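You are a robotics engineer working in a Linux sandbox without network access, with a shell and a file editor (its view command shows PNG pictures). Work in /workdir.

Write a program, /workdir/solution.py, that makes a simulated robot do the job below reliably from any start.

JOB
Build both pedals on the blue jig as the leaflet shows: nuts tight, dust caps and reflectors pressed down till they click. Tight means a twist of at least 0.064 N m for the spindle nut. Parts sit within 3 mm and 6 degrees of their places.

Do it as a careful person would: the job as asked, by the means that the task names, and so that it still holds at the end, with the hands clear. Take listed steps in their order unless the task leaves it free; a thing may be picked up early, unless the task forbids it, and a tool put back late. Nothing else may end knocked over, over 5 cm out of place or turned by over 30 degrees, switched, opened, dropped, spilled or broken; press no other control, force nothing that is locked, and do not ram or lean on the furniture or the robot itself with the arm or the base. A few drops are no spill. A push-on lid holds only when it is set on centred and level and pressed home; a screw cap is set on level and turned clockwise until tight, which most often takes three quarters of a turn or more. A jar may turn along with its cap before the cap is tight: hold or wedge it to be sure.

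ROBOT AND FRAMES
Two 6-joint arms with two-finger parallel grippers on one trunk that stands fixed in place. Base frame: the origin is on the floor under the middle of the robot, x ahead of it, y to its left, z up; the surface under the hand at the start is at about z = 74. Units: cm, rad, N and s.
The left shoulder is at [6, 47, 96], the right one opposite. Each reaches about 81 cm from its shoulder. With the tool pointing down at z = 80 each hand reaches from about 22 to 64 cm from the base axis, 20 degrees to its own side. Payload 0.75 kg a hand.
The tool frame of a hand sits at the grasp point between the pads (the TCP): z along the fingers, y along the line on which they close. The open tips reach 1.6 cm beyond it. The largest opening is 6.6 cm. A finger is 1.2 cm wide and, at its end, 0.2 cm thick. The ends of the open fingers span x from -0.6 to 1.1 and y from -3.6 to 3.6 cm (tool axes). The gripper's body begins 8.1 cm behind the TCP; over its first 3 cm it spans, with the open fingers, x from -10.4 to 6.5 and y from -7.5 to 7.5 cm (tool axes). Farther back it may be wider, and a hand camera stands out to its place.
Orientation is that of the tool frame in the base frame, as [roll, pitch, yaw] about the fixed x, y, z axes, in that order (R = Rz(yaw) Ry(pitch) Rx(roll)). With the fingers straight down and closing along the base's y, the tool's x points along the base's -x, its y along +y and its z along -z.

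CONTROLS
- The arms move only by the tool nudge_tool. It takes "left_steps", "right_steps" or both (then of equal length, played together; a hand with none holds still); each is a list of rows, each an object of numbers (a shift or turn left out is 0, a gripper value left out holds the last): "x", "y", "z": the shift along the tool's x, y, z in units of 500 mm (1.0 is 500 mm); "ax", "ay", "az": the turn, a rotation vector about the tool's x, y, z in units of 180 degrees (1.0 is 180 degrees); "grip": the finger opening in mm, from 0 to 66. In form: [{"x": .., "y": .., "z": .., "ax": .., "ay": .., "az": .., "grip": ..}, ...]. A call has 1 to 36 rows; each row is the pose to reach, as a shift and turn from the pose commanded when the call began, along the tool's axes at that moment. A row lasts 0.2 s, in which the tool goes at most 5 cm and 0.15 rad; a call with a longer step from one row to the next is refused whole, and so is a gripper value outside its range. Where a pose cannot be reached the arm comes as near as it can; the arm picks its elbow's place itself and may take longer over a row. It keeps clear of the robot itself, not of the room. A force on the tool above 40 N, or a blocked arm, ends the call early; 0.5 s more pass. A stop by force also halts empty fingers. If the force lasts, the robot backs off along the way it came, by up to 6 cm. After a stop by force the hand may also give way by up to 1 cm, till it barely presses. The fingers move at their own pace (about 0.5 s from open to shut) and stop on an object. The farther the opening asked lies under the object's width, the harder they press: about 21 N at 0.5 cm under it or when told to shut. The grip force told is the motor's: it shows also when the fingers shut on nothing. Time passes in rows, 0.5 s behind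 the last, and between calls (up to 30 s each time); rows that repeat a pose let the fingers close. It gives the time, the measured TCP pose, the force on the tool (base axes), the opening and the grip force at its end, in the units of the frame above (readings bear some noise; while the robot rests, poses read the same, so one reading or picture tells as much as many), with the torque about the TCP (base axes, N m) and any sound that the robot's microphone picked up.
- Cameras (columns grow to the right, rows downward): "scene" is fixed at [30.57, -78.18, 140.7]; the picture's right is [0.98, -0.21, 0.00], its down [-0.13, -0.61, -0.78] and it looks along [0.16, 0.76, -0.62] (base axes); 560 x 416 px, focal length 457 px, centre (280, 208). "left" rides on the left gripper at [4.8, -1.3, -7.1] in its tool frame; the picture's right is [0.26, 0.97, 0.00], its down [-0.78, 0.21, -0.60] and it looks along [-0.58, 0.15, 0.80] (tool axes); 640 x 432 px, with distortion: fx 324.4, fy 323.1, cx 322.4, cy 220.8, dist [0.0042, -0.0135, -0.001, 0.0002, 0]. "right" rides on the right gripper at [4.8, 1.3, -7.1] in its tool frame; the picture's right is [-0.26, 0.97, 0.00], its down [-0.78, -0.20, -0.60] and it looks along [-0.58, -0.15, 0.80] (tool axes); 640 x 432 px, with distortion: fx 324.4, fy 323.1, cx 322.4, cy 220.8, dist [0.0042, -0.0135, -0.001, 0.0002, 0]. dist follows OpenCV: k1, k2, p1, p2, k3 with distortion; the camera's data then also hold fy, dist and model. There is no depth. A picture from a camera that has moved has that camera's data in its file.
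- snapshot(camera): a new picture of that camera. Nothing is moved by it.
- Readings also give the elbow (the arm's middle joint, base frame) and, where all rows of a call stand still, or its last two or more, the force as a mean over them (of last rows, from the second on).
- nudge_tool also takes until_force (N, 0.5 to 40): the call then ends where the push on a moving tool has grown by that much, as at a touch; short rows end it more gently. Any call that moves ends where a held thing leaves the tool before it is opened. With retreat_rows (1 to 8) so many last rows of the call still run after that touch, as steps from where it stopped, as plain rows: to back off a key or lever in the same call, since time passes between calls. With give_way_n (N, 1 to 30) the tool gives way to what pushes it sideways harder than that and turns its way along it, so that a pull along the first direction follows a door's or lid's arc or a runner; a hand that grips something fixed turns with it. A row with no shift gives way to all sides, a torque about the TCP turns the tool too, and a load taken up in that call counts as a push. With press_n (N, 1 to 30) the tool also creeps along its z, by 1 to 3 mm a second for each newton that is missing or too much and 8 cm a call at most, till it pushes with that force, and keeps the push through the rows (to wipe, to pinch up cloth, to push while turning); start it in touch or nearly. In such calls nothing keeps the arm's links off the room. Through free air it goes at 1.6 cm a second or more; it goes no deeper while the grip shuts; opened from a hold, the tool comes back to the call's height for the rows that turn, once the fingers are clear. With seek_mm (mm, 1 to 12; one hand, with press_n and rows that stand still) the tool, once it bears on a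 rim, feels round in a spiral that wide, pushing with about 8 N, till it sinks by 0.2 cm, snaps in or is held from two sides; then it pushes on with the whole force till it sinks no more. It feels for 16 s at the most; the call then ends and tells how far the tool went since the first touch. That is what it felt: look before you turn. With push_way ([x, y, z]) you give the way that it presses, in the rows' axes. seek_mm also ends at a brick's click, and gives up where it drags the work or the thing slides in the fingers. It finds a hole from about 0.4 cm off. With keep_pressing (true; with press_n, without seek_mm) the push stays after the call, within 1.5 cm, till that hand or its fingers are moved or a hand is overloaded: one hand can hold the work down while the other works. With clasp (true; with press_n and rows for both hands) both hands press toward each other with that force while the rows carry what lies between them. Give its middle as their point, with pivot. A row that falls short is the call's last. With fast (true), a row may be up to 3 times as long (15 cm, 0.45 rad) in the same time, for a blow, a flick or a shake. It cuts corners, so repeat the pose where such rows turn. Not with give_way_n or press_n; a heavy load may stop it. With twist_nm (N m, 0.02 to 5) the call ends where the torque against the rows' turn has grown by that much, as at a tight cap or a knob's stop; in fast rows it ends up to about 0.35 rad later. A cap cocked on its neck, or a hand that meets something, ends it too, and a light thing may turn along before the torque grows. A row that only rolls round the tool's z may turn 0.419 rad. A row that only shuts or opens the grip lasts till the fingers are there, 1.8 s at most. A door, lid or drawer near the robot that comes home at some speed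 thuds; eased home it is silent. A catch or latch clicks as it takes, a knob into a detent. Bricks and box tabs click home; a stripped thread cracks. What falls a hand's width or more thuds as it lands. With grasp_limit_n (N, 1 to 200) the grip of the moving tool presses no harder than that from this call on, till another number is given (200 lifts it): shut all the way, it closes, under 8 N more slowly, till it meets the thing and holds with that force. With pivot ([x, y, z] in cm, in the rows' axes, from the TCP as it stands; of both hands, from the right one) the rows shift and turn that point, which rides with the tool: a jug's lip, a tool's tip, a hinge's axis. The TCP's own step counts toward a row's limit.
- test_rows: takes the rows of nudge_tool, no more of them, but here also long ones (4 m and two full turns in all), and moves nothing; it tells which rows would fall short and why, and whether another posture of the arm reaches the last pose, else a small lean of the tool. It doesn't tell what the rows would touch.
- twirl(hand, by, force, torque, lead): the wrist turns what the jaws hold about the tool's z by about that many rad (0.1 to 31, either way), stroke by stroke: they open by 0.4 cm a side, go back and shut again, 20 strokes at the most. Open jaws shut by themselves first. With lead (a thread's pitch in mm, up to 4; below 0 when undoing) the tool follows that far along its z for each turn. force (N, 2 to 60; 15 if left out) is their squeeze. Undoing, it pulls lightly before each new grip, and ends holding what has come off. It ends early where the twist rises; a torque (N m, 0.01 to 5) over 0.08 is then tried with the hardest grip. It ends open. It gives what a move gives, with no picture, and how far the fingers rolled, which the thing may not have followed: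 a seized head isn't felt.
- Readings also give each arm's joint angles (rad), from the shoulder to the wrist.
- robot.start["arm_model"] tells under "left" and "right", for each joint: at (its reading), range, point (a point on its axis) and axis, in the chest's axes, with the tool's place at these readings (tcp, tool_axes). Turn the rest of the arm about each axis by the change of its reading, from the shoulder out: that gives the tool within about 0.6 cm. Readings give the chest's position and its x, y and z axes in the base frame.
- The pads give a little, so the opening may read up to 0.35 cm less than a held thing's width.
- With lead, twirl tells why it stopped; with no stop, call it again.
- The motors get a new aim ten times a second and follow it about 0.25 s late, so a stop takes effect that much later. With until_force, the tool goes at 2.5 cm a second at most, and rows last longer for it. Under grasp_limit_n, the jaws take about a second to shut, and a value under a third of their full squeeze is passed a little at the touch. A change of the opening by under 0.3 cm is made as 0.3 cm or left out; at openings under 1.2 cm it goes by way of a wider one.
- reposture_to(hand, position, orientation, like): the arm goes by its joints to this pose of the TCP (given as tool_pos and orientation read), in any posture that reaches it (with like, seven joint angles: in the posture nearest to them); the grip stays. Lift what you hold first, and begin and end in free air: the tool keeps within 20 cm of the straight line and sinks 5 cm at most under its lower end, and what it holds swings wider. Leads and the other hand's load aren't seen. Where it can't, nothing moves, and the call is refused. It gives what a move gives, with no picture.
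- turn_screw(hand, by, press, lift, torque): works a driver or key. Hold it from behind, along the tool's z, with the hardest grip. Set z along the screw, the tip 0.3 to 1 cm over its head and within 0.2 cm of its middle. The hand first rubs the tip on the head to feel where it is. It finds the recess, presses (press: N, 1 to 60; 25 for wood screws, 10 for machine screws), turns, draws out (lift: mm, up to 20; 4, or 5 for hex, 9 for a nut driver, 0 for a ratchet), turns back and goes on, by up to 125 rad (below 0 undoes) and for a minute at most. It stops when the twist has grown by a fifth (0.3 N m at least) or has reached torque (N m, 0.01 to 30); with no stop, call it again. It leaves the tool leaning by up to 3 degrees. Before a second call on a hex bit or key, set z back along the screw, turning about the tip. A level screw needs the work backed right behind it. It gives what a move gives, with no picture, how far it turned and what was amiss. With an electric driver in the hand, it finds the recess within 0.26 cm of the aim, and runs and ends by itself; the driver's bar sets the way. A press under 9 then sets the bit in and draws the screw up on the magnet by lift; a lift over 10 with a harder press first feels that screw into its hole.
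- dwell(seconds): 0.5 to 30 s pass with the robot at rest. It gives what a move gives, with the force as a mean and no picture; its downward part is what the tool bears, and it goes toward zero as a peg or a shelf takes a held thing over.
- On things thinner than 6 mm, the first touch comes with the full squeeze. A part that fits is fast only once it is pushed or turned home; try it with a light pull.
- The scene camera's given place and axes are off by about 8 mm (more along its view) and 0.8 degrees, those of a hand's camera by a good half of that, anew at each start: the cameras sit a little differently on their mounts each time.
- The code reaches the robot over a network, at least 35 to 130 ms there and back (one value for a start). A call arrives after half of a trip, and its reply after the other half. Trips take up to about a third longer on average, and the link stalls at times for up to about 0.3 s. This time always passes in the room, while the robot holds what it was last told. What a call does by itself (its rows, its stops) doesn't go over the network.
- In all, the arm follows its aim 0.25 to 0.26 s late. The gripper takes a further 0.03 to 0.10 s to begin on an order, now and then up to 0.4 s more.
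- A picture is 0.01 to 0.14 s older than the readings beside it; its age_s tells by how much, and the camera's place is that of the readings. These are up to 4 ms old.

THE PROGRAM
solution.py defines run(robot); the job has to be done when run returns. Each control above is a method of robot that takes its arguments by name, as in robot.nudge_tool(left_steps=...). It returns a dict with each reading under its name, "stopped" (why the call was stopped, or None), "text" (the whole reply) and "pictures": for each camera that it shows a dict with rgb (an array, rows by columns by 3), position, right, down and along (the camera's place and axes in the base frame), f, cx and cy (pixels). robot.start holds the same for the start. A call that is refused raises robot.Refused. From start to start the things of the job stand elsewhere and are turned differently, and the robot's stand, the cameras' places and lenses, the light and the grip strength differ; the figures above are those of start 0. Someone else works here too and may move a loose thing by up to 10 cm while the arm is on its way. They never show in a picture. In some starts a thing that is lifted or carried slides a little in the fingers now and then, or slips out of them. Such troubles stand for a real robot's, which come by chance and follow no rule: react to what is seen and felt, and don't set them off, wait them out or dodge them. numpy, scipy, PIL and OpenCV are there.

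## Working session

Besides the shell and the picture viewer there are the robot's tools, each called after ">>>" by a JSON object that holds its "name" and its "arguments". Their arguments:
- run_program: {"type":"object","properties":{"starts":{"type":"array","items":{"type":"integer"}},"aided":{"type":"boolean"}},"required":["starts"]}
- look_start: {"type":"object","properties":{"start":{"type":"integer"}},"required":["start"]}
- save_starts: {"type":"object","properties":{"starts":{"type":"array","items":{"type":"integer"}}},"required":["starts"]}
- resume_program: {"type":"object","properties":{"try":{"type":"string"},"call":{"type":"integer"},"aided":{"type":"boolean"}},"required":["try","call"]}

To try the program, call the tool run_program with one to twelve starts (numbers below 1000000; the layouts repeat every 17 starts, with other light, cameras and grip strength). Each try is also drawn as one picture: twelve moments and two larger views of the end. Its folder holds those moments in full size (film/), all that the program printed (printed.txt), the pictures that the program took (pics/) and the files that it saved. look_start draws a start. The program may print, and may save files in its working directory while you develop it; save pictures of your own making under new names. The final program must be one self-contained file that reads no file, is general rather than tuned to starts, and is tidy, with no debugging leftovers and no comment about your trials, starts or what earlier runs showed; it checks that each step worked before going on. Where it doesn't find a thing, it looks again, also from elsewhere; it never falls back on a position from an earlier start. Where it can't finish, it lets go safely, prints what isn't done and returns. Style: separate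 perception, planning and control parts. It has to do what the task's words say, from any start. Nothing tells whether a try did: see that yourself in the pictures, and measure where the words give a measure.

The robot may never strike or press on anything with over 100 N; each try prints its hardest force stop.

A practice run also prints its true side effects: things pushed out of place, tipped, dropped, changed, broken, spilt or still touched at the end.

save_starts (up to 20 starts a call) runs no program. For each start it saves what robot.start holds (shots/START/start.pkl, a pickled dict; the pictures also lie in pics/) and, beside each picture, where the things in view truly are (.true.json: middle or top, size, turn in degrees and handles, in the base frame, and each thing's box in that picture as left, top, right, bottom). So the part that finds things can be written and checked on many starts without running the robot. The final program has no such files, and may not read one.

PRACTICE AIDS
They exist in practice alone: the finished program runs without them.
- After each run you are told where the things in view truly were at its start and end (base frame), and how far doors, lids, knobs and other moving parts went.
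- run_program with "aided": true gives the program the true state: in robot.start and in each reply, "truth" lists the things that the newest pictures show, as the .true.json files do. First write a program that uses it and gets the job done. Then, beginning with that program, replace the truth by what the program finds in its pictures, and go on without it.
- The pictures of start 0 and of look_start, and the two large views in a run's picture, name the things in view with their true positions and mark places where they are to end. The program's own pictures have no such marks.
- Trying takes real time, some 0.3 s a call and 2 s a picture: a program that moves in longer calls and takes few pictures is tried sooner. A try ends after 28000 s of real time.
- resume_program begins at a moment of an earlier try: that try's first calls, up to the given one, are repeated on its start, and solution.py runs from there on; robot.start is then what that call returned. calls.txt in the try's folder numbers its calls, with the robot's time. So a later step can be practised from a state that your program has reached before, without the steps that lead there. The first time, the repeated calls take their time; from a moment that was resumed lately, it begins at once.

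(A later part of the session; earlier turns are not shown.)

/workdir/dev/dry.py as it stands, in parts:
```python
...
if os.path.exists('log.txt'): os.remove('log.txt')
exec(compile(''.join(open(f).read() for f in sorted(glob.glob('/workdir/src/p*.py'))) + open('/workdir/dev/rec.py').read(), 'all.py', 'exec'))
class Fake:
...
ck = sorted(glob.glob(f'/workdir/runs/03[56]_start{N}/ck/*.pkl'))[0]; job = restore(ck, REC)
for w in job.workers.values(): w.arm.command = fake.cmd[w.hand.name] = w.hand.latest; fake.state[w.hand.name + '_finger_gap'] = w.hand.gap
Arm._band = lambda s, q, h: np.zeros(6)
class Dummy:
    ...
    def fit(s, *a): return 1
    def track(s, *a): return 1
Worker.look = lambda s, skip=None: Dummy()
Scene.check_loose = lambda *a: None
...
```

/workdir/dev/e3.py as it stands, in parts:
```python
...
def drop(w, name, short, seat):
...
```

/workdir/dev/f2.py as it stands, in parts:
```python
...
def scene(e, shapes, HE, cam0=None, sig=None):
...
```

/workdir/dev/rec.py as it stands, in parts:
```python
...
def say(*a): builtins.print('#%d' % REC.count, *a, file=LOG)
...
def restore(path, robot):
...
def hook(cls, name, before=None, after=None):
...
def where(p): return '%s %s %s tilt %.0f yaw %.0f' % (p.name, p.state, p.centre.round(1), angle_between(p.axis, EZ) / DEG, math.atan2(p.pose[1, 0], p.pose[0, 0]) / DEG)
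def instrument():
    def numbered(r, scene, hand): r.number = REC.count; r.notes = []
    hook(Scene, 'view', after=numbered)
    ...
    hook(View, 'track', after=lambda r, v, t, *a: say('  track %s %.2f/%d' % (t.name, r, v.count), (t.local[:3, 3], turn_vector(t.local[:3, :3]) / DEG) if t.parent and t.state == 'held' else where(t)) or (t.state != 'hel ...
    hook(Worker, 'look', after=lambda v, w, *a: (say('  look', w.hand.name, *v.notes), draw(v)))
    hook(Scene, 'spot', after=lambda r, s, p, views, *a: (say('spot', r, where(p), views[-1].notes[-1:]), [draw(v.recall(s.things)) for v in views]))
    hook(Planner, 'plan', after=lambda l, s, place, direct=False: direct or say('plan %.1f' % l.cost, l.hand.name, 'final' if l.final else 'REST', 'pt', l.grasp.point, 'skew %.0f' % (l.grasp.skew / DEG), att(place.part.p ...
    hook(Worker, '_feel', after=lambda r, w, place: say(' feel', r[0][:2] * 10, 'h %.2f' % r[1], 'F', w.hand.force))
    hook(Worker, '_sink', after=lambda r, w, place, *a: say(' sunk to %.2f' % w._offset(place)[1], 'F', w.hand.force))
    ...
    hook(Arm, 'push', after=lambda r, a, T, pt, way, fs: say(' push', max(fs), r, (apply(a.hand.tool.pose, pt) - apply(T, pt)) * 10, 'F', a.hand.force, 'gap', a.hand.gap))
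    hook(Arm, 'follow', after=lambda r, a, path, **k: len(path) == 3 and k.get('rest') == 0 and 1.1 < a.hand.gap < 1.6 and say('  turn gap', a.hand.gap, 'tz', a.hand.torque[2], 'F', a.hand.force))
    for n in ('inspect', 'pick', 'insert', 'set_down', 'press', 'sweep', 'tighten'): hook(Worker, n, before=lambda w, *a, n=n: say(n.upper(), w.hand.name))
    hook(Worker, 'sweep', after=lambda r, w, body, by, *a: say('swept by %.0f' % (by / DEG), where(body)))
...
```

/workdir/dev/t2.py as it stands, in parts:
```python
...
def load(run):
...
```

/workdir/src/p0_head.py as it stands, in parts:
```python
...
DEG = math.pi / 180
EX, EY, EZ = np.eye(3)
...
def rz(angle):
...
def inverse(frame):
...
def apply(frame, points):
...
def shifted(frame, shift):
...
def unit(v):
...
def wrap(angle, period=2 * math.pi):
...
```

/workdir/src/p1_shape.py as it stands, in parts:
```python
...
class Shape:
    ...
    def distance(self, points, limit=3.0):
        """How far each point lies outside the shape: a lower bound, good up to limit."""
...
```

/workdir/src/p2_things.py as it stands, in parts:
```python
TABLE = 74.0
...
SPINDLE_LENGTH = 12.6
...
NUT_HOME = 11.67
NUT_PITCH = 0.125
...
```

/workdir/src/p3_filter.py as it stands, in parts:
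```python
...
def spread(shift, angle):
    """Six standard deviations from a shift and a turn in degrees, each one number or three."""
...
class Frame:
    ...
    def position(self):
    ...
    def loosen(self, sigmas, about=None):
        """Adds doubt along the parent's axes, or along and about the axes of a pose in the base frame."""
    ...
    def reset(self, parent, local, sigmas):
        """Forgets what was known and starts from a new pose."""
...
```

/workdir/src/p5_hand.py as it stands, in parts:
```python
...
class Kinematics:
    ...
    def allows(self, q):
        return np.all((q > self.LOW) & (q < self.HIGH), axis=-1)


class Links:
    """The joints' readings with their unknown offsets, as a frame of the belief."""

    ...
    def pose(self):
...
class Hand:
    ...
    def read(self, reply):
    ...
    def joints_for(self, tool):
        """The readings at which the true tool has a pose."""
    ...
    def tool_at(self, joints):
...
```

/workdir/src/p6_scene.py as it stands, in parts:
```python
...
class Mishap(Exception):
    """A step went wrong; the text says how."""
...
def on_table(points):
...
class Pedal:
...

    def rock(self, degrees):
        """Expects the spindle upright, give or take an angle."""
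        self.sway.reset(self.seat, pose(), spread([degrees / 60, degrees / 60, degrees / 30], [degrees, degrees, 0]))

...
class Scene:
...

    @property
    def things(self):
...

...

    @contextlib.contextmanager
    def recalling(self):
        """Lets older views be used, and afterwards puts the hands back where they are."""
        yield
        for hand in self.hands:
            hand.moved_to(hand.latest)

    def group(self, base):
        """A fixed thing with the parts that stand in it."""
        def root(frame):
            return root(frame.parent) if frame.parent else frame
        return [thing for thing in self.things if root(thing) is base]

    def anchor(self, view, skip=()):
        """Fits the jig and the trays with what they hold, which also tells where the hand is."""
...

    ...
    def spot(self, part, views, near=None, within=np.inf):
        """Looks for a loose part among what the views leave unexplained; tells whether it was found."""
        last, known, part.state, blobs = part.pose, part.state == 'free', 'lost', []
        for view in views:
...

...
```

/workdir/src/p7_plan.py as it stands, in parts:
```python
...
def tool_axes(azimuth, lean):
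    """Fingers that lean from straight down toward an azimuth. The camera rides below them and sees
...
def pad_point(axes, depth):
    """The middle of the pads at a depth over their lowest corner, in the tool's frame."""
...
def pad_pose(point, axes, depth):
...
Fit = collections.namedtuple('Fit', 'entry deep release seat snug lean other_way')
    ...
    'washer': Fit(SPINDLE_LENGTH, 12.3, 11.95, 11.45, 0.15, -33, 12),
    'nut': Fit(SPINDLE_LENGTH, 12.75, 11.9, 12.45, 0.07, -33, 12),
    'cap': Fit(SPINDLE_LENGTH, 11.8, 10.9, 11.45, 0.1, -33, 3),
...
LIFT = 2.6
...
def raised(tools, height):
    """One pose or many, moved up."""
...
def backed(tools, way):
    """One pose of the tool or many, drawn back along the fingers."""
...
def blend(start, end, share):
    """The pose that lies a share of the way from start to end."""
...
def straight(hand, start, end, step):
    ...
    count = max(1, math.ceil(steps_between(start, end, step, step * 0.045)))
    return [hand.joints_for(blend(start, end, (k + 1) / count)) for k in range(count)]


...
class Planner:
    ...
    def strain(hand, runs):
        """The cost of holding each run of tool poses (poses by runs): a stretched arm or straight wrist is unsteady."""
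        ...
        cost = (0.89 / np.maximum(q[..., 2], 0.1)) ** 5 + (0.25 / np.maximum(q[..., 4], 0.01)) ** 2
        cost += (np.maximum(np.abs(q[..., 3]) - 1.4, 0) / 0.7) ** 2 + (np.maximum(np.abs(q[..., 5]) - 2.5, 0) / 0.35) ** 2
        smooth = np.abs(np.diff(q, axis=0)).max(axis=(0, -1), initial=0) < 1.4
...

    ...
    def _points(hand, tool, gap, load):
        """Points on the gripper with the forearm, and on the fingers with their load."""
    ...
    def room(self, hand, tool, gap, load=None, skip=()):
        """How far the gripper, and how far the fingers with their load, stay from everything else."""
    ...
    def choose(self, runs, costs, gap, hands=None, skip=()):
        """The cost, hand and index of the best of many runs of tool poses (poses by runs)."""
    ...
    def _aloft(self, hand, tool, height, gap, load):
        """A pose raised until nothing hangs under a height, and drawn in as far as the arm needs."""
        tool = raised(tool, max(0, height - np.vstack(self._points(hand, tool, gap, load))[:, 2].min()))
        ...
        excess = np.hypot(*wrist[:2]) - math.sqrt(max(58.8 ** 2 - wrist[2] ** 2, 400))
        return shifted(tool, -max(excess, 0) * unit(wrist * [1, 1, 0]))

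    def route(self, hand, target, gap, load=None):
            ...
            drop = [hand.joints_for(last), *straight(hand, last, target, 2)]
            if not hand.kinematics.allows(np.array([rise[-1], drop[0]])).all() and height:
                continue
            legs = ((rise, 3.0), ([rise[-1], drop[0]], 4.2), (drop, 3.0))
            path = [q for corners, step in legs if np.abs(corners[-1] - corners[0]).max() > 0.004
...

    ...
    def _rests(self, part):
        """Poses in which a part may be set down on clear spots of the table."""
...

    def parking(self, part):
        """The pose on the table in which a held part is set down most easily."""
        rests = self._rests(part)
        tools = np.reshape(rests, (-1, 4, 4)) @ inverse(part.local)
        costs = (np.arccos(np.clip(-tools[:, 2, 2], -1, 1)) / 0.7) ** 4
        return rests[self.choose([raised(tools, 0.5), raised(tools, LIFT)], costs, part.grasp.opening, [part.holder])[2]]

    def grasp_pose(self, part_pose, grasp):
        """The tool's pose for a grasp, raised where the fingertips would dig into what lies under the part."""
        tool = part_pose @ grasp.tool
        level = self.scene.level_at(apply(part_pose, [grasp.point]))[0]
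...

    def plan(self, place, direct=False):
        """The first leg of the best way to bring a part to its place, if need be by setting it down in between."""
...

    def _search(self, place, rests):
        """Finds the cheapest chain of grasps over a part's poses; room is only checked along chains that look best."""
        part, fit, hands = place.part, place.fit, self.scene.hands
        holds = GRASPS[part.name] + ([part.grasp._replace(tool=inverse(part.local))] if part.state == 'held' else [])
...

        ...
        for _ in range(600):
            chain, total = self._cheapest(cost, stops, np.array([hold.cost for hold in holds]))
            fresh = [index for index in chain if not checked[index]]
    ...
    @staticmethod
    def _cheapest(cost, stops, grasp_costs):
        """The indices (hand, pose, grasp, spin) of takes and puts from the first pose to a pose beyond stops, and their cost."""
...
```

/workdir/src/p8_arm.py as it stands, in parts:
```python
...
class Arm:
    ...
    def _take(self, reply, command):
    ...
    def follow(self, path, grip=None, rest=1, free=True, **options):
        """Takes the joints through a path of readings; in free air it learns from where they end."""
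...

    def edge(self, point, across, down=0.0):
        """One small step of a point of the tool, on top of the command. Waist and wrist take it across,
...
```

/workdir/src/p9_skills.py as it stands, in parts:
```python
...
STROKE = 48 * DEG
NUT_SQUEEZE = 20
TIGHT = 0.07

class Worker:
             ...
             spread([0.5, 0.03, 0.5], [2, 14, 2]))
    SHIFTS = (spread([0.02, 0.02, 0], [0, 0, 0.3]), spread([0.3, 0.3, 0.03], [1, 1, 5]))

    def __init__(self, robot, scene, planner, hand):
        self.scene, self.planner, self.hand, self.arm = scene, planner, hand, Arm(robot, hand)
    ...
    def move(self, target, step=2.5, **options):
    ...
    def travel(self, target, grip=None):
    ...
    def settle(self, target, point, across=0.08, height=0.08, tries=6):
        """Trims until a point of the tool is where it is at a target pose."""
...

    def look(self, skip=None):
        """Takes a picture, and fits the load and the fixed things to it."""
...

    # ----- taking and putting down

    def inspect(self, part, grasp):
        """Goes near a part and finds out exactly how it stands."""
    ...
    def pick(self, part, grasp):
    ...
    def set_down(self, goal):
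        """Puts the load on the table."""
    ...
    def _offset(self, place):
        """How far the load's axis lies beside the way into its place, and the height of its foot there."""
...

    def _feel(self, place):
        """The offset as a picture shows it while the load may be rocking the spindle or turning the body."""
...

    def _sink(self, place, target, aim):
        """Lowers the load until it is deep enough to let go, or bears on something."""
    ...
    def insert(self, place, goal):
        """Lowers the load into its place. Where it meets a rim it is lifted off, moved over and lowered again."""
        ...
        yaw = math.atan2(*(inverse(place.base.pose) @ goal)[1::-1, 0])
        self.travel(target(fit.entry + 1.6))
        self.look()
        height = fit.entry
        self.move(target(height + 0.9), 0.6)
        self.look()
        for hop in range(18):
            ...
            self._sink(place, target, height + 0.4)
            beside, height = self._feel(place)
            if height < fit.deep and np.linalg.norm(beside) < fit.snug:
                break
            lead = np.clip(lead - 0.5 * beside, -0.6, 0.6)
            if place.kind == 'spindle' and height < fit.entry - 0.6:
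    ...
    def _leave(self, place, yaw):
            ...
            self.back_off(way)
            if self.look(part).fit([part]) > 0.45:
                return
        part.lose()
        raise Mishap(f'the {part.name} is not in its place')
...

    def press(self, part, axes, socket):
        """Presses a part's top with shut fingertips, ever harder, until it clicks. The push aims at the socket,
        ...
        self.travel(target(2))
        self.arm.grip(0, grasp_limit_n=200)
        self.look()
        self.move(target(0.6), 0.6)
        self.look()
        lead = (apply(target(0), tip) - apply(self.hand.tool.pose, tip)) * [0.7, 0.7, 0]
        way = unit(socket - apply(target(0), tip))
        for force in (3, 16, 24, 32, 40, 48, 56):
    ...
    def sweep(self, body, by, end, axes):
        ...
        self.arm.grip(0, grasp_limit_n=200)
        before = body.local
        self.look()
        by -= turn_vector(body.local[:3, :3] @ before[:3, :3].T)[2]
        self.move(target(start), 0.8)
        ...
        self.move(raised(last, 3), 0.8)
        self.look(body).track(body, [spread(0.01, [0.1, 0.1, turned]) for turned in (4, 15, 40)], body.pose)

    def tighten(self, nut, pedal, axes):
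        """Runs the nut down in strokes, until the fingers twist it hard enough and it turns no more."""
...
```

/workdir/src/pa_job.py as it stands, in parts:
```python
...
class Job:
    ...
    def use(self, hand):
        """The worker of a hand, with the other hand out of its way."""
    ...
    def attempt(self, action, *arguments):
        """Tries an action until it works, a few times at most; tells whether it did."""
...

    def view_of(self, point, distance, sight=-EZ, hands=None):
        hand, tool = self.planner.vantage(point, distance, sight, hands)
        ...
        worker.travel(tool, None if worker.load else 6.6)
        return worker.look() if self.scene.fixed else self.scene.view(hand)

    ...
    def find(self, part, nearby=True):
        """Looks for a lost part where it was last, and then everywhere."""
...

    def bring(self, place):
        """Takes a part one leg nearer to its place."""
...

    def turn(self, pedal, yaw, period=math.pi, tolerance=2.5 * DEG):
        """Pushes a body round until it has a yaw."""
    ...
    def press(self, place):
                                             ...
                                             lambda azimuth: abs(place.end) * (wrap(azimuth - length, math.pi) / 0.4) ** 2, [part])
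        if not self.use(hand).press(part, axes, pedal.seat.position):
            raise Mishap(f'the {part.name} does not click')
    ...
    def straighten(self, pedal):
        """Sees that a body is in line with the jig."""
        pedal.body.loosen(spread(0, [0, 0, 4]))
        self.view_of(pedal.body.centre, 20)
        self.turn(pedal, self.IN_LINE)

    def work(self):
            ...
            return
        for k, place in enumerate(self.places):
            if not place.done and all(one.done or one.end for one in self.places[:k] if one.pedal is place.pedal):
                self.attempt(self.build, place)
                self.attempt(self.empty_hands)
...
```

View /workdir/tmp/a.png

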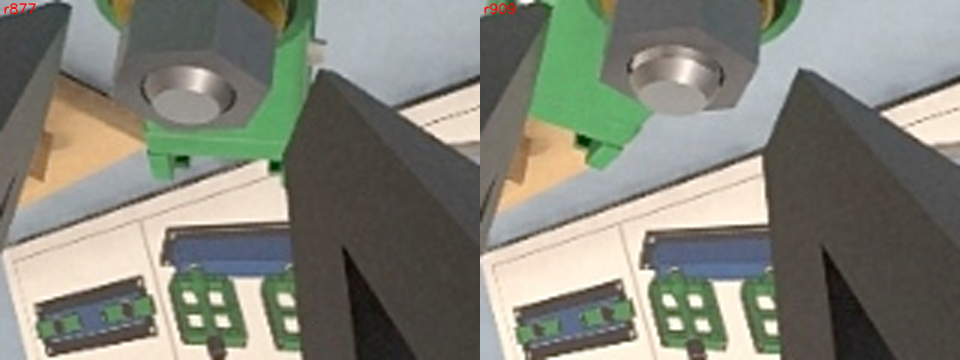

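```bash
cd /workdir && for n in 6 12 14 8; do echo "== $n"; grep -B4 -m1 -E "no free way|reflector to its" tmp/dry$n/log.txt | cut -c1-170; done; grep -A12 "BUILD the left pedal's reflector" tmp/dry8/log.txt | head -20 | cut -c1-150
```

```text
== 6
#356 == BUILD the left pedal's reflector t=628 cpu=18
#356 plan 2.7 left final pt [0.  0.  5.7] skew 0 az 173 lean 42 at [43.9 32.2 82.2] -> az -0 lean 42 at [53.2  3.1 88.5]
#357 plan 2.7 left final pt [0.  0.  5.7] skew 0 az 173 lean 42 at [43.9 32.2 82.2] -> az -0 lean 42 at [53.2  3.1 88.5]
#365 plan 0.7 left final pt [0.  0.  5.7] skew 0 az 173 lean 43 at [43.9 32.2 84.9] -> az -0 lean 43 at [53.2  3.1 88.5]
#365 MISHAP no free way leads there
== 12
#164 == BUILD the right pedal's body t=261 cpu=5
#164 plan 2.0 right final pt [0. 0. 8.] skew 0 az -169 lean -40 at [ 43.5 -41.9  82.2] -> az 80 lean -40 at [53.9 -6.  86.5]
#166 plan 2.0 right final pt [0. 0. 8.] skew 0 az -169 lean -40 at [ 43.5 -41.9  82.2] -> az 80 lean -40 at [53.9 -6.  86.5]
#174 plan 1.8 right final pt [0. 0. 8.] skew 0 az -170 lean -41 at [ 43.5 -41.9  84.9] -> az 80 lean -41 at [53.9 -6.  86.6]
#174 MISHAP no free way leads there
== 14
#137 == BUILD the left pedal's body t=229 cpu=4
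#137 plan 2.5 left final pt [0. 0. 8.] skew 0 az 126 lean -40 at [37.4 21.6 82.2] -> az -70 lean -40 at [53.8  3.1 86.5]
#139 plan 2.5 left final pt [0. 0. 8.] skew 0 az 126 lean -40 at [37.4 21.6 82.2] -> az -70 lean -40 at [53.8  3.1 86.5]
#147 plan 2.1 left final pt [0. 0. 8.] skew 0 az 126 lean -41 at [37.4 21.6 84.9] -> az -70 lean -41 at [53.8  3.1 86.6]
#147 MISHAP no free way leads there
== 8
#328 plan 5.0 right final pt [0.  0.  1.1] skew 0 az 19 lean 40 at [ 71.2 -21.6  76.1] -> az 80 lean 40 at [ 53.4 -15.8  88.6]
#336 plan 3.5 right final pt [0.  0.  1.1] skew 0 az 19 lean 41 at [ 71.2 -21.6  78.8] -> az 80 lean 41 at [ 53.4 -15.9  88.7]
#344 tips right az 0 lean 30 at [0. 0. 0.]
#348 == BUILD the left pedal's reflector t=596 cpu=13
#348 MISHAP no grasp takes the reflector to its place
#348 == BUILD the left pedal's reflector t=596 cpu=13
#348 MISHAP no grasp takes the reflector to its place
#348 MISHAP no grasp takes the reflector to its place
#353 swept by -50 right body built [53.5 -1.9 82.2] tilt 0 yaw -140
#353 plan 1.4 left final pt [0.  0.  5.7] skew 0 az 1 lean 42 at [41.1 28.5 82.2] -> az -50 lean 42 at [49.9 -4.3 88.5]
#355 plan 1.4 left final pt [0.  0.  5.7] skew 0 az 1 lean 42 at [41.1 28.5 82.2] -> az -50 lean 42 at [49.9 -4.3 88.5]
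#363 plan 0.7 left final pt [0.  0.  5.7] skew 0 az 1 lean 42 at [41.1 28.5 84.9] -> az -50 lean 43 at [49.9 -4.3 88.5]
#374 tips left az -50 lean 37 at [0. 0. 0.]
#378 == BUILD the left pedal's reflector t=647 cpu=14
#378 MISHAP no grasp takes the reflector to its place
#378 MISHAP no grasp takes the reflector to its place
#378 plan 1.2 left final pt [0.  0.  5.7] skew 0 az 0 lean 42 at [41.2 22.7 82.2] -> az -50 lean 42 at [56.4  1.3 88.5]
#379 plan 1.2 left final pt [0.  0.  5.7] skew 0 az 0 lean 42 at [41.2 22.7 82.2] -> az -50 lean 42 at [56.4  1.3 88.5]
#387 plan 0.8 left final pt [0.  0.  5.7] skew 0 az 0 lean 42 at [41.2 22.7 84.9] -> az -50 lean 42 at [56.5  1.3 88.5]
#398 tips left az -45 lean 37 at [0. 0. 0.]
#402 == BUILD the right pedal's reflector t=683 cpu=15
#402 plan 1.6 right final pt [0.  0.  5.7] skew 0 az -6 lean 42 at [ 45.3 -37.1  82.2] -> az 0 lean 42 at [ 53.  -11.2  88.5]
#404 plan 1.6 right final pt [0.  0.  5.7] skew 0 az -6 lean 42 at [ 45.3 -37.1  82.2] -> az 0 lean 42 at [ 53.  -11.2  88.5]
#413 plan 0.2 right final pt [0.  0.  5.7] skew 0 az -7 lean 43 at [ 45.3 -37.1  84.8] -> az 0 lean 43 at [ 53.  -11.2  88.5]
#424 tips right az 0 lean 30 at [0. 0. 0.]
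```

```bash
cd /workdir && cat > tmp/ed.py <<'EOF'
def sub(path, old, new, count=1):
    s = open('/workdir/src/' + path).read()
    assert s.count(old) >= 1, (path, old[:60])
    assert count != 1 or s.count(old) == 1, ('twice', path, old[:60])
    open('/workdir/src/' + path, 'w').write(s.replace(old, new))
def between(path, first, last, new):
    s = open('/workdir/src/' + path).read()
    a = s.index(first); b = s.index(last, a) if last else len(s)
    open('/workdir/src/' + path, 'w').write(s[:a] + new + s[b:])
EOF
cp tmp/ed.py dev/ed.py; cd dev; python - <<'EOF'
from ed import *
sub('p5_hand.py', """        return np.all((q > self.LOW) & (q < self.HIGH), axis=-1)
""", """        return np.all((q > self.LOW) & (q < self.HIGH), axis=-1)

    def confine(self, q):
        return np.clip(q, self.LOW - 0.03, self.HIGH + 0.03)
""")
sub('p7_plan.py', """    return [hand.joints_for(blend(start, end, (k + 1) / count)) for k in range(count)]""",
"""    return [hand.kinematics.confine(hand.joints_for(blend(start, end, (k + 1) / count))) for k in range(count)]""")
sub('p7_plan.py', """        return shifted(tool, -max(excess, 0) * unit(wrist * [1, 1, 0]))""",
"""        return hand.tool_at(hand.kinematics.confine(hand.joints_for(shifted(tool, -max(excess, 0) * unit(wrist * [1, 1, 0])))))""")
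sub('p7_plan.py', "and drawn in as far as the arm needs.", "and drawn in and righted as far as the arm needs.")
sub('p7_plan.py', """            if not hand.kinematics.allows(np.array([rise[-1], drop[0]])).all() and height:
                continue
""", "")
sub('p7_plan.py', """        cost += (np.maximum(np.abs(q[..., 3]) - 1.4, 0) / 0.7) ** 2 + (np.maximum(np.abs(q[..., 5]) - 2.5, 0) / 0.35) ** 2""",
"""        cost += np.sum((np.maximum(np.abs(q[..., 3:]) - [1.4, 1.75, 2.5], 0) / [0.7, 0.2, 0.35]) ** 2, axis=-1)""")
between('p7_plan.py', "    def parking(self, part):", "    def grasp_pose(", '''    def parking(self, part):
        """The pose on the table in which a held part is set down most easily; if need be, just as it hangs."""
        rests = self._rests(part)
        low = part.pose[2, 3] - apply(part.pose, part.shape.points)[:, 2].min()
        hanging = [pose((*rest[:2, 3], TABLE + low), part.pose[:3, :3]) for rest in rests[::3]]
        tools = np.reshape(rests + hanging, (-1, 4, 4)) @ inverse(part.local)
        costs = (np.arccos(np.clip(-tools[:, 2, 2], -1, 1)) / 0.7) ** 4 + 30 * (np.arange(len(tools)) >= len(rests))
        return (rests + hanging)[self.choose([raised(tools, 0.5), raised(tools, LIFT)], costs, part.grasp.opening, [part.holder])[2]]

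''')
between('p7_plan.py', "    def plan(self, place, direct=False):", "        part, fit, hands =", '''    def plan(self, place, detour=None):
        """The first leg of the best way to bring a part to its place. With a detour the part is set down
        in between; if that is left open, only where it pays. A leg of infinite cost means there is no way."""
        leg = self._search(place, self._rests(place.part) if detour else [], detour)
        if detour is None and leg.cost > self.REGRASP + 5:
            leg = self._search(place, self._rests(place.part), detour)
        return leg

    def _search(self, place, rests, detour):
        """Finds the cheapest chain of grasps over a part's poses; room is only checked along chains that look best."""
''')
sub('p7_plan.py', "self._cheapest(cost, stops, np.array([hold.cost for hold in holds]))", "self._cheapest(cost, stops, np.array([hold.cost for hold in holds]), detour)")
between('p7_plan.py', "    def _cheapest(", None, '''    def _cheapest(cost, stops, grasp_costs, detour):
        """The indices (hand, pose, grasp, spin) of takes and puts from the first pose to a pose beyond stops, and their cost."""
        def onward(end=None):
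            return (least + value[:, None])[:, 1:end].min(1, initial=np.inf) + grasp_costs

        least, value = cost.min(3), np.where(np.arange(cost.shape[1]) < stops, np.inf, 0)
        for _ in range(2 * (stops > 1)):
            value[:stops] = (least[:, :stops] + onward()[:, None]).min(axis=(0, 2))
        end = stops if detour else None
        total, chain, p = (least[:, 0] + onward(end)).min(), [], 0
        while p < stops and np.isfinite(total) and len(chain) < 8:
            h, g = np.unravel_index(np.argmin(least[:, p] + onward(end)), least[:, p].shape)
            following = 1 + np.argmin((least[h, :, g] + value)[1:end])
            chain += [(h, at, g, np.argmin(cost[h, at, g])) for at in (p, following)]
            p, end = following, None
        return chain, total


''')
sub('p6_scene.py', """    def group(self, base):""", '''    @contextlib.contextmanager
    def imagining(self, moves):
        """Lets parts stand elsewhere for a while; each move is a part, a parent frame and a pose in it."""
        before = [(part, part.parent, part.local) for part, _, _ in moves]
        for part, parent, local in moves:
            part.parent, part.local = parent, local
        yield
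        for part, parent, local in before:
            part.parent, part.local = parent, local

    def group(self, base):''')
sub('p6_scene.py', """    def rock(self, degrees):
        \"\"\"Expects the spindle upright, give or take an angle.\"\"\"
        self.sway.reset(self.seat, pose(), spread([degrees / 60, degrees / 60, degrees / 30], [degrees, degrees, 0]))""",
"""    def rock(self, degrees, rise=0.0):
        \"\"\"Expects the spindle upright and seated, give or take an angle and a height.\"\"\"
        self.sway.reset(self.seat, pose(), spread([degrees / 60, degrees / 60, degrees / 30 + rise], [degrees, degrees, 0]))""")
sub('p6_scene.py', """        last, known, part.state, blobs = part.pose, part.state == 'free', 'lost', []""",
"""        last, known, part.state, blobs = part.pose, int(on_table(part.position) and part.position[2] < TABLE + 6), 'lost', []""")
sub('p8_arm.py', """    def edge(self, point,""", '''    def wait(self):
        self._take(self.robot.dwell(seconds=0.5), self.command)

    def edge(self, point,''')

sub('p9_skills.py', """TIGHT = 0.07""", """TIGHT = 0.08""")
between('p9_skills.py', "    def look(self, skip=None):", "    # ----- taking and putting down", '''    def look(self, skip=None, spun=None):
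        """Takes a picture, and fits to it the load, a body that may have spun, and the fixed things."""
        view = self.scene.view(self.hand)
        if self.load:
            grip = pose(apply(self.load.pose, self.load.grasp.point), self.hand.tool.pose[:3, :3])
            view.track(self.load, self.SLIPS, grip)
        if spun:
            view.track(spun, self.SPINS, spun.pose)
        self.scene.anchor(view, [skip, spun])
        return view

''')
sub('p9_skills.py', """spread([0.3, 0.3, 0.03], [1, 1, 5]))
""", """spread([0.3, 0.3, 0.03], [1, 1, 5]))
    SPINS = tuple(spread(0.003, [0.03, 0.03, degrees]) for degrees in (1.5, 8, 20, 40))
""")
between('p9_skills.py', "    def _feel(self, place):", "    def _sink(", '''    def _feel(self, place, rise=0.0):
        """The offset as a picture shows it while the load may be moving the pedal, and how far that is lifted."""
        place.pedal.rock(0 if place.kind == 'spindle' else 1.2, rise)
        self.look(spun=place.pedal.body)
        found = *self._offset(place), place.pedal.sway.local[2, 3]
        place.pedal.rock(0)
        return found

    def _caught(self, place, target):
        """Whether the nut has caught its thread: lifted a little, it then takes the spindle along."""
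        for aim in (0.35, 0.55, 0.75):
            self.move(target(place.fit.entry + aim), 0.6, free=False)
            if self._offset(place)[1] > place.fit.entry + 0.25:
                break
        _, height, rise = self._feel(place, 0.3)
        return rise > 0.15 and height < place.fit.deep

''')
sub('p9_skills.py', """            beside, height = self._feel(place)
            if height < fit.deep and np.linalg.norm(beside) < fit.snug:
                break
""", """            beside, height, _ = self._feel(place)
            if self._caught(place, target) if place.kind == 'nut' else height < fit.deep and np.linalg.norm(beside) < fit.snug:
                break
""")
sub('p9_skills.py', """            if self.look(part).fit([part]) > 0.45:
                return
""", """            view = self.look(part, place.pedal.body)
            if view.fit([part]) > 0.45 or view.count < 8:
                return
""")
sub('p9_skills.py', """        before = body.local
        self.look()
""", """        before = body.local
        self.look(spun=body)
""")
sub('p9_skills.py', """        self.look(body).track(body, [spread(0.01, [0.1, 0.1, turned]) for turned in (4, 15, 40)], body.pose)""", """        self.look(spun=body)""")
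between('p9_skills.py', "    def tighten(self", None, '''    def _twist(self, idle):
        """How much harder than in idle strokes the fingers twist; a high reading is repeated, as one alone is noisy."""
        if len(idle) < 5:
            return 0.0
        readings = [self.hand.torque[2] - np.median(idle)]
        while len(readings) < 5 and np.mean(readings) > TIGHT / 2:
            self.arm.wait()
            readings.append(self.hand.torque[2] - np.median(idle))
        return np.mean(readings)

    def _stroke(self, target, start, step, idle):
        """Grips the nut and turns it on in steps; tells whether it turned freely, got tight or was lost."""
        self.arm.grip(0, grasp_limit_n=NUT_SQUEEZE)
        turned, twist = start, self._twist(idle)
        if twist < TIGHT / 2 and not 1.05 < self.hand.gap < 1.46:
            return 'lost'
        while turned < STROKE or twist > TIGHT / 2 and turned < STROKE + 12 * DEG:
            ahead = turned + 6 * DEG if twist > TIGHT / 2 else min(turned + step, STROKE)
            angles = np.linspace(turned, ahead, 2 + int((ahead - turned) / (8.1 * DEG)))[1:]
            done = self.arm.follow([self.hand.joints_for(raised(target(angle), -0.15)) for angle in angles], free=False, rest=0)
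            if twist > TIGHT:
                return 'tight'
            if not done or self.hand.gap < 1.05:
                return 'lost'
            turned, twist = ahead, self._twist(idle)
        idle.append(self.hand.torque[2])
        return 'tight' if twist > TIGHT else 'free' if self.hand.gap < 1.35 else 'lost'

    def tighten(self, nut, pedal, axes):
        """Runs the nut down in strokes until the fingers twist it hard enough."""
        def target(turned):
            middle = max(nut.local[2, 3] + 0.3, NUT_HOME + 0.5)
            return pad_pose(apply(pedal.sway.pose, middle * EZ), rz(-turned) @ axes, 0.4)

        def start():
            flats = math.atan2(axes[1, 1], axes[0, 1]) - math.atan2(nut.pose[1, 0], nut.pose[0, 0])
            return max(wrap(flats + 5 * DEG, math.pi / 3) - 5 * DEG, 0)

        idle, result, lost = [], 'free', 0
        self.travel(backed(target(start()), 4), 2.3)
        self.look(spun=pedal.body)
        self.move(backed(target(start()), 1.5), 1.2)
        for stroke in range(60):
            if stroke % 4 == 0 or result == 'lost':
                nut.loosen(spread([0, 0, 0.03], [0, 0, 12 if result == 'lost' else 3]))
                self.look(spun=pedal.body)
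            self.move(target(start()), 2.9)
            self.settle(target(start()), pad_point(axes, 0.4), 0.15, 0.1, 4)
            near = nut.local[2, 3] < NUT_HOME + 0.11 or lost
            result = self._stroke(target, start(), STROKE / 4 if near else STROKE, idle)
            self.arm.grip(2.3)
            lost += result == 'lost'
            if result == 'tight':
                return
            if lost > 10:
                break
            if result == 'free':
                closing = (inverse(pedal.sway.pose) @ self.hand.tool.pose)[:2, 1]
                nut.local = pose(max(nut.local[2, 3] - NUT_PITCH / 6, NUT_HOME) * EZ, rz(math.atan2(*closing[::-1])))
        raise Mishap('the nut does not get tight')


''')
sub('p9_skills.py', """        self.arm.grip(0, grasp_limit_n=200)
        self.look()
        self.move(target(0.6), 0.6)
        self.look()""", """        self.arm.grip(0, grasp_limit_n=200)
        self.look(spun=pedal.body)
        self.move(target(0.6), 0.6)
        self.look(spun=pedal.body)""")
sub('p9_skills.py', "def press(self, part, axes, socket):", "def press(self, part, pedal, axes):")
sub('p9_skills.py', "way = unit(socket - apply(target(0), tip))", "way = unit(pedal.seat.position - apply(target(0), tip))")
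sub('p9_skills.py', """        self.travel(target(fit.entry + 1.6))
        self.look()
        height = fit.entry
        self.move(target(height + 0.9), 0.6)
        self.look()""", """        self.travel(target(fit.entry + 1.6))
        self.look(spun=place.pedal.body)
        height = fit.entry
        self.move(target(height + 0.9), 0.6)
        self.look()""")
sub('pa_job.py', "press(part, axes, pedal.seat.position)", "press(part, pedal, axes)")
between('pa_job.py', "    def bring(self, place):", "    def turn(self", '''    def leg(self, place, detour=None):
        leg = self.planner.plan(place, detour)
        if leg.hand is None:
            raise Mishap(f'no grasp takes the {place.kind} to its place')
        return leg

    def bring(self, place, detour=None):
        """Takes a part one leg nearer to its place."""
        part = place.part
        if part.state != 'held':
            for lost in self.scene.parts:
                if lost.state == 'lost' and lost is not part and lost.position.any():
                    with contextlib.suppress(Mishap):
                        self.find(lost)
            if part.state == 'lost':
                self.find(part, part.position.any())
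            self.make_way(place)
            leg = self.leg(place, detour)
            self.use(leg.hand).inspect(part, leg.grasp)
            leg = self.leg(place, detour)
            self.use(leg.hand).pick(part, leg.grasp)
        leg = self.leg(place, detour)
        if leg.final:
            self.use(leg.hand).insert(place, leg.target)
        else:
            self.use(leg.hand).set_down(leg.target)

    def bring_forward(self, place):
        """Moves a loose part to a handier spot, if by its turn the pedals would bar the way to it."""
        earlier = [one for one in self.places[:self.places.index(place)] if not one.done]
        with self.scene.imagining([(one.part, one.base, one.local(one.fit.seat, self.IN_LINE)) for one in earlier]):
            later = self.planner.plan(place).cost
        if later > self.planner.REGRASP and later > self.planner.plan(place, True).cost + 2:
            self.bring(place, True)

    def make_way(self, place):
        """Turns a body on its spindle, if it is in the way of a part or holds a channel out of reach."""
        detour = False if place.end else None
        best = (self.planner.plan(place, detour).cost, None, 0)
        pedals = [place.pedal] if place.end else self.scene.pedals.values()
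        for pedal, by in itertools.product(pedals, sorted(np.arange(-165, 181, 15) * DEG, key=abs)[1:]):
            if pedal.body and best[0] > (5 if place.end else 30) + abs(by) and (place.end or abs(by) < 1.6):
                with self.scene.imagining([(pedal.body, pedal.sway, pedal.body.local @ pose(axes=rz(by)))]):
                    option = self.planner.plan(place, detour).cost + 3 + abs(by), pedal, by
                best = min(best, option, key=lambda one: one[0])
        _, pedal, by = best
        if pedal:
            self.turn(pedal, pedal.yaw + by, 2 * math.pi, 7 * DEG)

''')
sub('pa_job.py', """        pedal.body.loosen(spread(0, [0, 0, 4]))
        self.view_of(pedal.body.centre, 20)
""", """        self.view_of(pedal.body.centre, 20, spun=pedal.body)
""")
sub('pa_job.py', "def view_of(self, point, distance, sight=-EZ, hands=None):", "def view_of(self, point, distance, sight=-EZ, hands=None, spun=None):")
sub('pa_job.py', "return worker.look() if", "return worker.look(spun=spun) if")
sub('pa_job.py', """            return
        for k, place in enumerate(self.places):
""", """            return
        for place in self.places:
            if place.kind in ('body', 'cap') and place.part.state == 'free' and not self.places[0].done:
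                self.attempt(self.bring_forward, place)
                self.attempt(self.empty_hands)
        for k, place in enumerate(self.places):
""")
sub('p7_plan.py', "'nut': Fit(SPINDLE_LENGTH, 12.75, 11.9, 12.45, 0.07, -33, 12)", "'nut': Fit(SPINDLE_LENGTH, 12.75, 11.9, 12.45, 0.1, -33, 12)")
EOF
cd ..; sed -i "s/direct=False: direct or say/detour=None: l.hand is None or say/; s/hook(Planner, 'plan', after=lambda l, s, place/hook(Job, 'leg', after=lambda l, s, place/" dev/rec.py dev/dry.py
sed -i "s/'h %.2f' % r\[1\], 'F'/'h %.2f up %.2f' % r[1:], 'F'/; s/after=lambda r, w, place: say(' feel'/after=lambda r, w, place, *a: say(' feel'/; s/lambda v, w, \*a: (say('  look'/lambda v, w, *a, **k: (say('  look'/" dev/rec.py
python - <<'EOF'
s = open('/workdir/dev/rec.py').read()
a = s.index("    hook(Arm, 'follow'"); b = s.index("\n", a)
s = s[:a] + """    hook(Worker, '_twist', after=lambda r, w, idle: say('  twist %.3f' % r, 'gap', w.hand.gap, 'Fz', w.hand.force[2], 'z %.2f' % w.hand.latest[2, 3]))
    hook(Worker, '_stroke', after=lambda r, w, t, start, step, idle: say(' stroke', r, 'from %.0f' % (start / DEG), 'n', len(idle)))
    hook(Job, 'bring_forward', before=lambda j, place: say('== FORWARD', place))""" + s[b:]
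open('/workdir/dev/rec.py', 'w').write(s)
s = open('/workdir/dev/dry.py').read()
s = s.replace("Worker.look = lambda s, skip=None: Dummy()", "Worker.look = lambda s, skip=None, spun=None: Dummy()\nWorker._caught = lambda *a: True\nhook(Job, 'bring_forward', before=lambda j, place: say('== BUILD', str(place) + '(early)', 't=0'))")
open('/workdir/dev/dry.py', 'w').write(s)
EOF
export OMP_NUM_THREADS=1; seq 0 16 | timeout 570 xargs -P2 -I{} sh -c 'python dev/dry.py {} > tmp/dry{}.out 2>&1'; python dev/drysum.py 6
```

```text
0 None ["AttributeError: 'Links' object has no attribute 'parent'"]
1 None ["AttributeError: 'Links' object has no attribute 'parent'"]
2 None ["AttributeError: 'Links' object has no attribute 'parent'"]
3 None ["AttributeError: 'Links' object has no attribute 'parent'"]
4 None ["AttributeError: 'Links' object has no attribute 'parent'"]
5 None ["AttributeError: 'Links' object has no attribute 'parent'"]
6 None ["AttributeError: 'Links' object has no attribute 'parent'"]
7 None ["AttributeError: 'Links' object has no attribute 'parent'"]
8 None ["AttributeError: 'Links' object has no attribute 'parent'"]
9 None ["AttributeError: 'Links' object has no attribute 'parent'"]
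10 None ["AttributeError: 'Links' object has no attribute 'parent'"]
11 None ["AttributeError: 'Links' object has no attribute 'parent'"]
12 None ["AttributeError: 'Links' object has no attribute 'parent'"]
13 None ["AttributeError: 'Links' object has no attribute 'parent'"]
14 None ["AttributeError: 'Links' object has no attribute 'parent'"]
15 None ["AttributeError: 'Links' object has no attribute 'parent'"]
16 None ["AttributeError: 'Links' object has no attribute 'parent'"]
```

```bash
cd /workdir && sed -i "s/^for w in job.workers.values(): w.arm.command/for h in job.scene.hands: h.links.parent = getattr(h.links, 'base', None) or h.links.parent\nfor w in job.workers.values(): w.arm.command/" dev/dry.py; export OMP_NUM_THREADS=1; seq 0 16 | timeout 570 xargs -P2 -I{} sh -c 'python dev/dry.py {} > tmp/dry{}.out 2>&1'; python dev/drysum.py 6
```

```text
0 END t=809 cpu=19 []
1 END t=667 cpu=47 []
    r-cap MISHAP no grasp takes the cap to its place
2 END t=667 cpu=103 []
    l-cap MISHAP no grasp takes the cap to its place
3 END t=795 cpu=19 []
    l-body 10.0 left final pt [0.   0.   8.65] skew 0 az -60 lean 54 -> az 1 lean 54
4 END t=818 cpu=19 []
    l-body 6.9 left final pt [2.6 0.  7.9] skew 0 az -59 lean 54 -> az -90 lean 54
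5 END t=809 cpu=22 []
    r-cap 20.0 right REST pt [0.  0.  1.1] skew 0 az 79 lean 47 -> az 60 lean -43
6 END t=895 cpu=43 []
    r-cap 25.7 right REST pt [0.  0.  1.1] skew 0 az 109 lean 43 -> az 80 lean 43
    l-reflector LIMIT [ 0.32  0.88  0.78  0.09  2.14 -2.88]
7 END t=837 cpu=23 []
    r-cap(early) 21.6 left REST pt [0.  0.  1.1] skew 0 az -21 lean -40 -> az -0 lean -40
8 END t=798 cpu=21 []
9 END t=779 cpu=23 []
    l-cap 6.5 left final pt [0.  0.  1.1] skew 0 az -56 lean 42 -> az -40 lean 26
10 END t=845 cpu=24 []
11 END t=829 cpu=21 []
12 END t=682 cpu=118 []
    l-body 6.1 left final pt [0.   0.   8.65] skew 0 az -41 lean 47 -> az -10 lean 47
    r-body LIMIT [ 0.17  0.55  1.06 -0.07  2.15 -0.07]
    r-cap MISHAP no grasp takes the cap to its place
13 END t=810 cpu=23 []
    r-body 12.9 right final pt [0.   0.   8.65] skew 0 az 46 lean 61 -> az 10 lean 61
    l-cap 19.9 left REST pt [0.  0.  1.1] skew 0 az 10 lean 47 -> az -120 lean -43
14 END t=863 cpu=24 []
15 END t=802 cpu=20 []
16 END t=853 cpu=30 []
    l-cap 22.3 left REST pt [0.  0.  1.1] skew 0 az -63 lean 47 -> az 60 lean -43
```

```bash
cd /workdir && cat > dev/ld.py <<'EOF'
"""exec this: load(RUN, ck=None) gives the job of a checkpoint, offline"""
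import sys, os, pickle, glob, time
os.makedirs('/workdir/tmp/off', exist_ok=True); os.chdir('/workdir/tmp/off')
exec(compile(''.join(open(f).read() for f in sorted(glob.glob('/workdir/src/p*.py'))) + open('/workdir/dev/rec.py').read(), 'all.py', 'exec'))
print = builtins.print
def load(run, ck=None):
    d = sorted(glob.glob(f'/workdir/runs/{run}' + ('' if 'start' in run else '*')))[-1]
    job = restore(f'{d}/ck/{ck}.pkl' if ck else sorted(glob.glob(d + '/ck/*.pkl'), key=lambda f: int(os.path.basename(f)[:-4]))[0], None)
    for h in job.scene.hands: h.links.parent = getattr(h.links, 'base', None) or h.links.parent
    return job
EOF
cat > tmp/q.py <<'EOF'
exec(open('/workdir/dev/ld.py').read())
for n in (1, 2, 12, 7):
    job = load(f'03[56]_start{n}'); P = job.planner
    cap = max((p for p in job.scene.parts if p.name == 'cap'), key=lambda p: p.position[0]); print(n, cap.position)
    for z, depth in ((1.1, .7), (1.5, .55)):
        res = []
        for h in job.scene.hands:
            for az in range(-100, 101, 5):
                for lean in range(-56, 70, 3):
                    T = pad_pose(cap.position + z * EZ, tool_axes(az * DEG, lean * DEG), depth)
                    s = P.strain(h, [[T], [raised(T, LIFT)]])[0]
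                    if np.isfinite(s):
                        r = np.min([P.room(h, t, 4, skip=[cap]) for t in (T, backed(T, 3.5), backed(T, 7))], 0)
                        if r[0] > 0: res.append((round(s + (max(1.6 - r[0], 0) / .5) ** 2, 1), h.name, az, lean, round(s, 1), r.round(1).tolist(), h.joints_for(T)[2].round(2)))
        print('  ', z, *[' '.join(map(str, r)) for r in sorted(res)[:3]], sep='\n      ')
EOF
OMP_NUM_THREADS=1 python tmp/q.py
```

```text
1 [64.01  2.96 73.97]
  
      1.1
  
      1.5
2 [65.52  7.47 73.95]
  
      1.1
      12.3 left -30 43 2.5 [0.0, 0.8] 0.76
      12.4 left -40 43 2.5 [0.0, 0.4] 0.76
      12.7 left -40 52 2.5 [0.0, 0.4] 0.95
  
      1.5
      12.0 left -40 46 1.8 [0.0, 0.4] 0.84
      12.5 left -40 43 2.4 [0.0, 0.4] 0.77
      12.5 left -30 43 2.3 [0.0, 1.4] 0.77
12 [61.98 -2.47 73.98]
  
      1.1
      4.0 right 25 -44 2.1 [0.9, -0.0] 0.79
      4.0 right 30 -44 2.2 [0.9, -0.1] 0.83
      5.4 right 45 -41 3.4 [0.9, 0.2] 0.77
  
      1.5
      2.4 right 30 -44 2.1 [1.3, 0.4] 0.84
      2.7 right 25 -44 1.9 [1.2, 0.5] 0.81
      3.0 right 30 -41 3.0 [1.9, 0.4] 0.77
7 [61.38  4.45 73.95]
  
      1.1
      1.2 left -20 -41 1.2 [1.9, 0.1] 0.89
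      1.4 left -25 -41 1.2 [1.4, -0.0] 0.93
      1.5 left -15 -41 1.5 [1.9, 0.1] 0.84
  
      1.5
      1.0 left -20 -44 1.0 [1.6, 0.1] 0.96
      1.1 left -25 -41 1.1 [1.8, 0.2] 0.94
      1.1 left -20 -41 1.1 [2.3, 0.3] 0.91
```

```bash
cd /workdir && cat > tmp/q.py <<'EOF'
exec(open('/workdir/dev/ld.py').read())
def who(P, h, T, gap, skip):
    bulk, tips = P._points(h, T, gap, None); out = [('table', (bulk[:, 2].min() - 74).round(1))]
    for t in P.scene.things:
        if t not in skip:
            d = t.shape.distance(apply(inverse(t.pose), bulk)); 
            if d.min() < 1.5: out.append((t.name, d.min().round(1), apply(inverse(T), bulk[d.argmin()]).round(0).tolist()))
    return out
for n in (1, 2):
    job = load(f'03[56]_start{n}'); P = job.planner
    cap = max((p for p in job.scene.parts if p.name == 'cap'), key=lambda p: p.position[0]); print(n, cap.position, job.scene.jig.position)
    for z, depth in ((1.55, .5),):
        res = []
        for h in job.scene.hands:
            for az in range(-100, 101, 5):
                for lean in range(-60, 70, 2):
                    T = pad_pose(cap.position + z * EZ, tool_axes(az * DEG, lean * DEG), depth)
                    s = P.strain(h, [[T], [raised(T, LIFT)]])[0]
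                    if np.isfinite(s):
                        r = P.room(h, T, 4, skip=[cap])
                        if r[0] > -1: res.append((round(s + (max(1.6 - r[0], 0) / .5) ** 2, 1), h.name, az, lean, round(s, 1), h.joints_for(T)[2].round(2), who(P, h, T, 4, [cap])))
        print('  ', z, *[' '.join(map(str, r)).replace('np.float64', '') for r in sorted(res)[:7]], sep='\n      ')
EOF
OMP_NUM_THREADS=1 python tmp/q.py
```

```text
1 [64.01  2.96 73.97] [54.33  1.09 74.  ]
  
      1.55
      12.5 left -30 -50 2.4 0.82 [('table', (0.2)), ('jig', (0.0), [-10.0, 1.0, -10.0]), ('tray', (1.3), [-10.0, -2.0, -13.0])]
      17.3 left -45 -52 2.1 0.84 [('table', (-0.4)), ('jig', (0.0), [-10.0, 2.0, -10.0]), ('tray', (-0.3), [-12.0, -2.0, -12.0])]
      17.3 left -30 -52 2.1 0.85 [('table', (-0.4)), ('jig', (0.0), [-10.0, 2.0, -10.0]), ('tray', (1.3), [-12.0, -2.0, -12.0])]
      18.1 left -40 -52 2.9 0.86 [('table', (-0.4)), ('jig', (0.0), [-10.0, 2.0, -10.0]), ('tray', (-0.3), [-12.0, -2.0, -12.0])]
      19.4 left -50 62 1.7 0.93 [('table', (-0.1)), ('jig', (-0.5), [5.0, -2.0, -8.0])]
      20.3 left -40 -50 3.1 0.83 [('table', (0.2)), ('jig', (-0.2), [-10.0, 2.0, -9.0]), ('tray', (-0.5), [-12.0, -2.0, -12.0])]
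      22.0 left -50 60 1.6 0.91 [('table', (0.2)), ('jig', (-0.7), [6.0, -2.0, -8.0])]
2 [65.52  7.47 73.95] [53.98  1.34 74.  ]
  
      1.55
      2.9 left -40 44 2.1 0.8 [('table', (3.0)), ('jig', (1.2), [5.0, -2.0, -7.0]), ('spindle', (1.2), [3.0, 6.0, -11.0])]
      3.1 left -40 46 1.8 0.84 [('table', (2.7)), ('jig', (1.1), [5.0, -2.0, -7.0]), ('spindle', (1.0), [3.0, 6.0, -11.0])]
      3.2 left -40 42 2.8 0.74 [('table', (3.4)), ('jig', (1.3), [6.0, -2.0, -7.0]), ('spindle', (1.5), [3.0, 6.0, -11.0])]
      3.4 left -45 48 1.7 0.86 [('table', (2.3)), ('tray', (1.4), [6.0, -0.0, -7.0]), ('spindle', (0.9), [3.0, 4.0, -14.0])]
      3.6 left -45 46 1.9 0.82 [('table', (2.7)), ('spindle', (0.9), [3.0, 4.0, -14.0])]
      3.6 left -45 50 1.6 0.9 [('table', (2.0)), ('jig', (1.4), [6.0, -2.0, -7.0]), ('tray', (1.4), [6.0, -0.0, -7.0]), ('spindle', (0.9), [3.0, 4.0, -13.0])]
      3.9 left -45 52 1.7 0.94 [('table', (1.6)), ('jig', (1.1), [6.0, -2.0, -7.0]), ('tray', (1.4), [6.0, -0.0, -7.0]), ('spindle', (0.9), [3.0, 4.0, -13.0])]
```

```bash
cd /workdir && sed -n '1,8p' tmp/q.py > tmp/q2.py && cat >> tmp/q2.py <<'EOF'
job = load('035_start1'); P = job.planner; h = job.scene.hands[0]
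cap = max((p for p in job.scene.parts if p.name == 'cap'), key=lambda p: p.position[0])
for az in (-25, -37, -50):
  for lean in (36, 40, 44, 48, -40, -44):
    T = pad_pose(cap.position + 1.55 * EZ, tool_axes(az * DEG, lean * DEG), .5)
    print(az, lean, P.strain(h, [[T], [raised(T, LIFT)]])[0].round(1), h.joints_for(T), str(who(P, h, T, 4, [cap])).replace('np.float64', ''))
EOF
OMP_NUM_THREADS=1 python tmp/q2.py
```

```text
-25 36 inf [ 0.68  1.42  0.2  -0.17  0.96  0.28] [('table', (4.4)), ('jig', (1.3), [7.0, -0.0, -7.0])]
-25 40 inf [ 0.69  1.36  0.35 -0.22  0.8   0.33] [('table', (3.7)), ('jig', (0.6), [6.0, -0.0, -7.0])]
-25 44 inf [ 0.69  1.26  0.59 -0.33  0.61  0.44] [('table', (3.0)), ('jig', (-0.1), [7.0, -0.0, -7.0])]
-25 48 inf [ 0.7   1.22  0.71 -0.47  0.48  0.58] [('table', (2.3)), ('jig', (-0.8), [7.0, -0.0, -7.0])]
-25 -40 inf [ 0.69  1.3   0.49 -0.24  0.72 -2.78] [('table', (2.8)), ('jig', (0.8), [-10.0, -2.0, -10.0])]
-25 -44 inf [ 0.69  1.24  0.65 -0.35  0.56 -2.68] [('table', (1.8)), ('jig', (0.9), [-10.0, -2.0, -10.0])]
-37 36 inf [ 0.64  1.42  0.2   0.01  0.93 -0.04] [('table', (4.4)), ('jig', (1.3), [7.0, -0.0, -7.0])]
-37 40 inf [ 0.64  1.31  0.46  0.01  0.71 -0.04] [('table', (3.7)), ('jig', (0.6), [7.0, -3.0, -7.0])]
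-37 44 inf [ 0.64  1.23  0.65  0.01  0.53 -0.04] [('table', (3.0)), ('jig', (-0.1), [6.0, -1.0, -7.0])]
-37 48 inf [ 0.64  1.19  0.77  0.    0.38 -0.03] [('table', (2.3)), ('jig', (-0.8), [7.0, -2.0, -7.0])]
-37 -40 inf [0.64 1.27 0.56 0.02 0.65 3.09] [('table', (2.8)), ('jig', (1.0), [-9.0, 2.0, -10.0])]
-37 -44 inf [0.64 1.22 0.7  0.02 0.49 3.09] [('table', (1.8)), ('jig', (0.9), [-9.0, 2.0, -10.0]), ('tray', (1.2), [-11.0, -2.0, -11.0])]
-50 36 inf [ 0.6   1.42  0.2   0.21  0.96 -0.38] [('table', (4.4)), ('jig', (1.3), [7.0, -2.0, -7.0])]
-50 40 inf [ 0.59  1.37  0.33  0.26  0.81 -0.44] [('table', (3.7)), ('jig', (0.6), [7.0, -3.0, -7.0])]
-50 44 inf [ 0.59  1.27  0.58  0.37  0.62 -0.55] [('table', (3.0)), ('jig', (-0.1), [6.0, -2.0, -7.0])]
-50 48 inf [ 0.59  1.22  0.71  0.51  0.48 -0.69] [('table', (2.3)), ('jig', (-0.4), [7.0, -3.0, -7.0])]
-50 -40 inf [0.59 1.31 0.47 0.3  0.74 2.66] [('table', (2.8)), ('tray', (1.4), [-10.0, -2.0, -9.0]), ('seal', (1.2), [-11.0, -2.0, -11.0])]
-50 -44 inf [0.59 1.25 0.63 0.41 0.58 2.55] [('table', (1.8)), ('jig', (1.3), [-10.0, 2.0, -9.0]), ('tray', (0.4), [-10.0, -2.0, -9.0]), ('seal', (0.6), [-12.0, -2.0, -12.0])]
```

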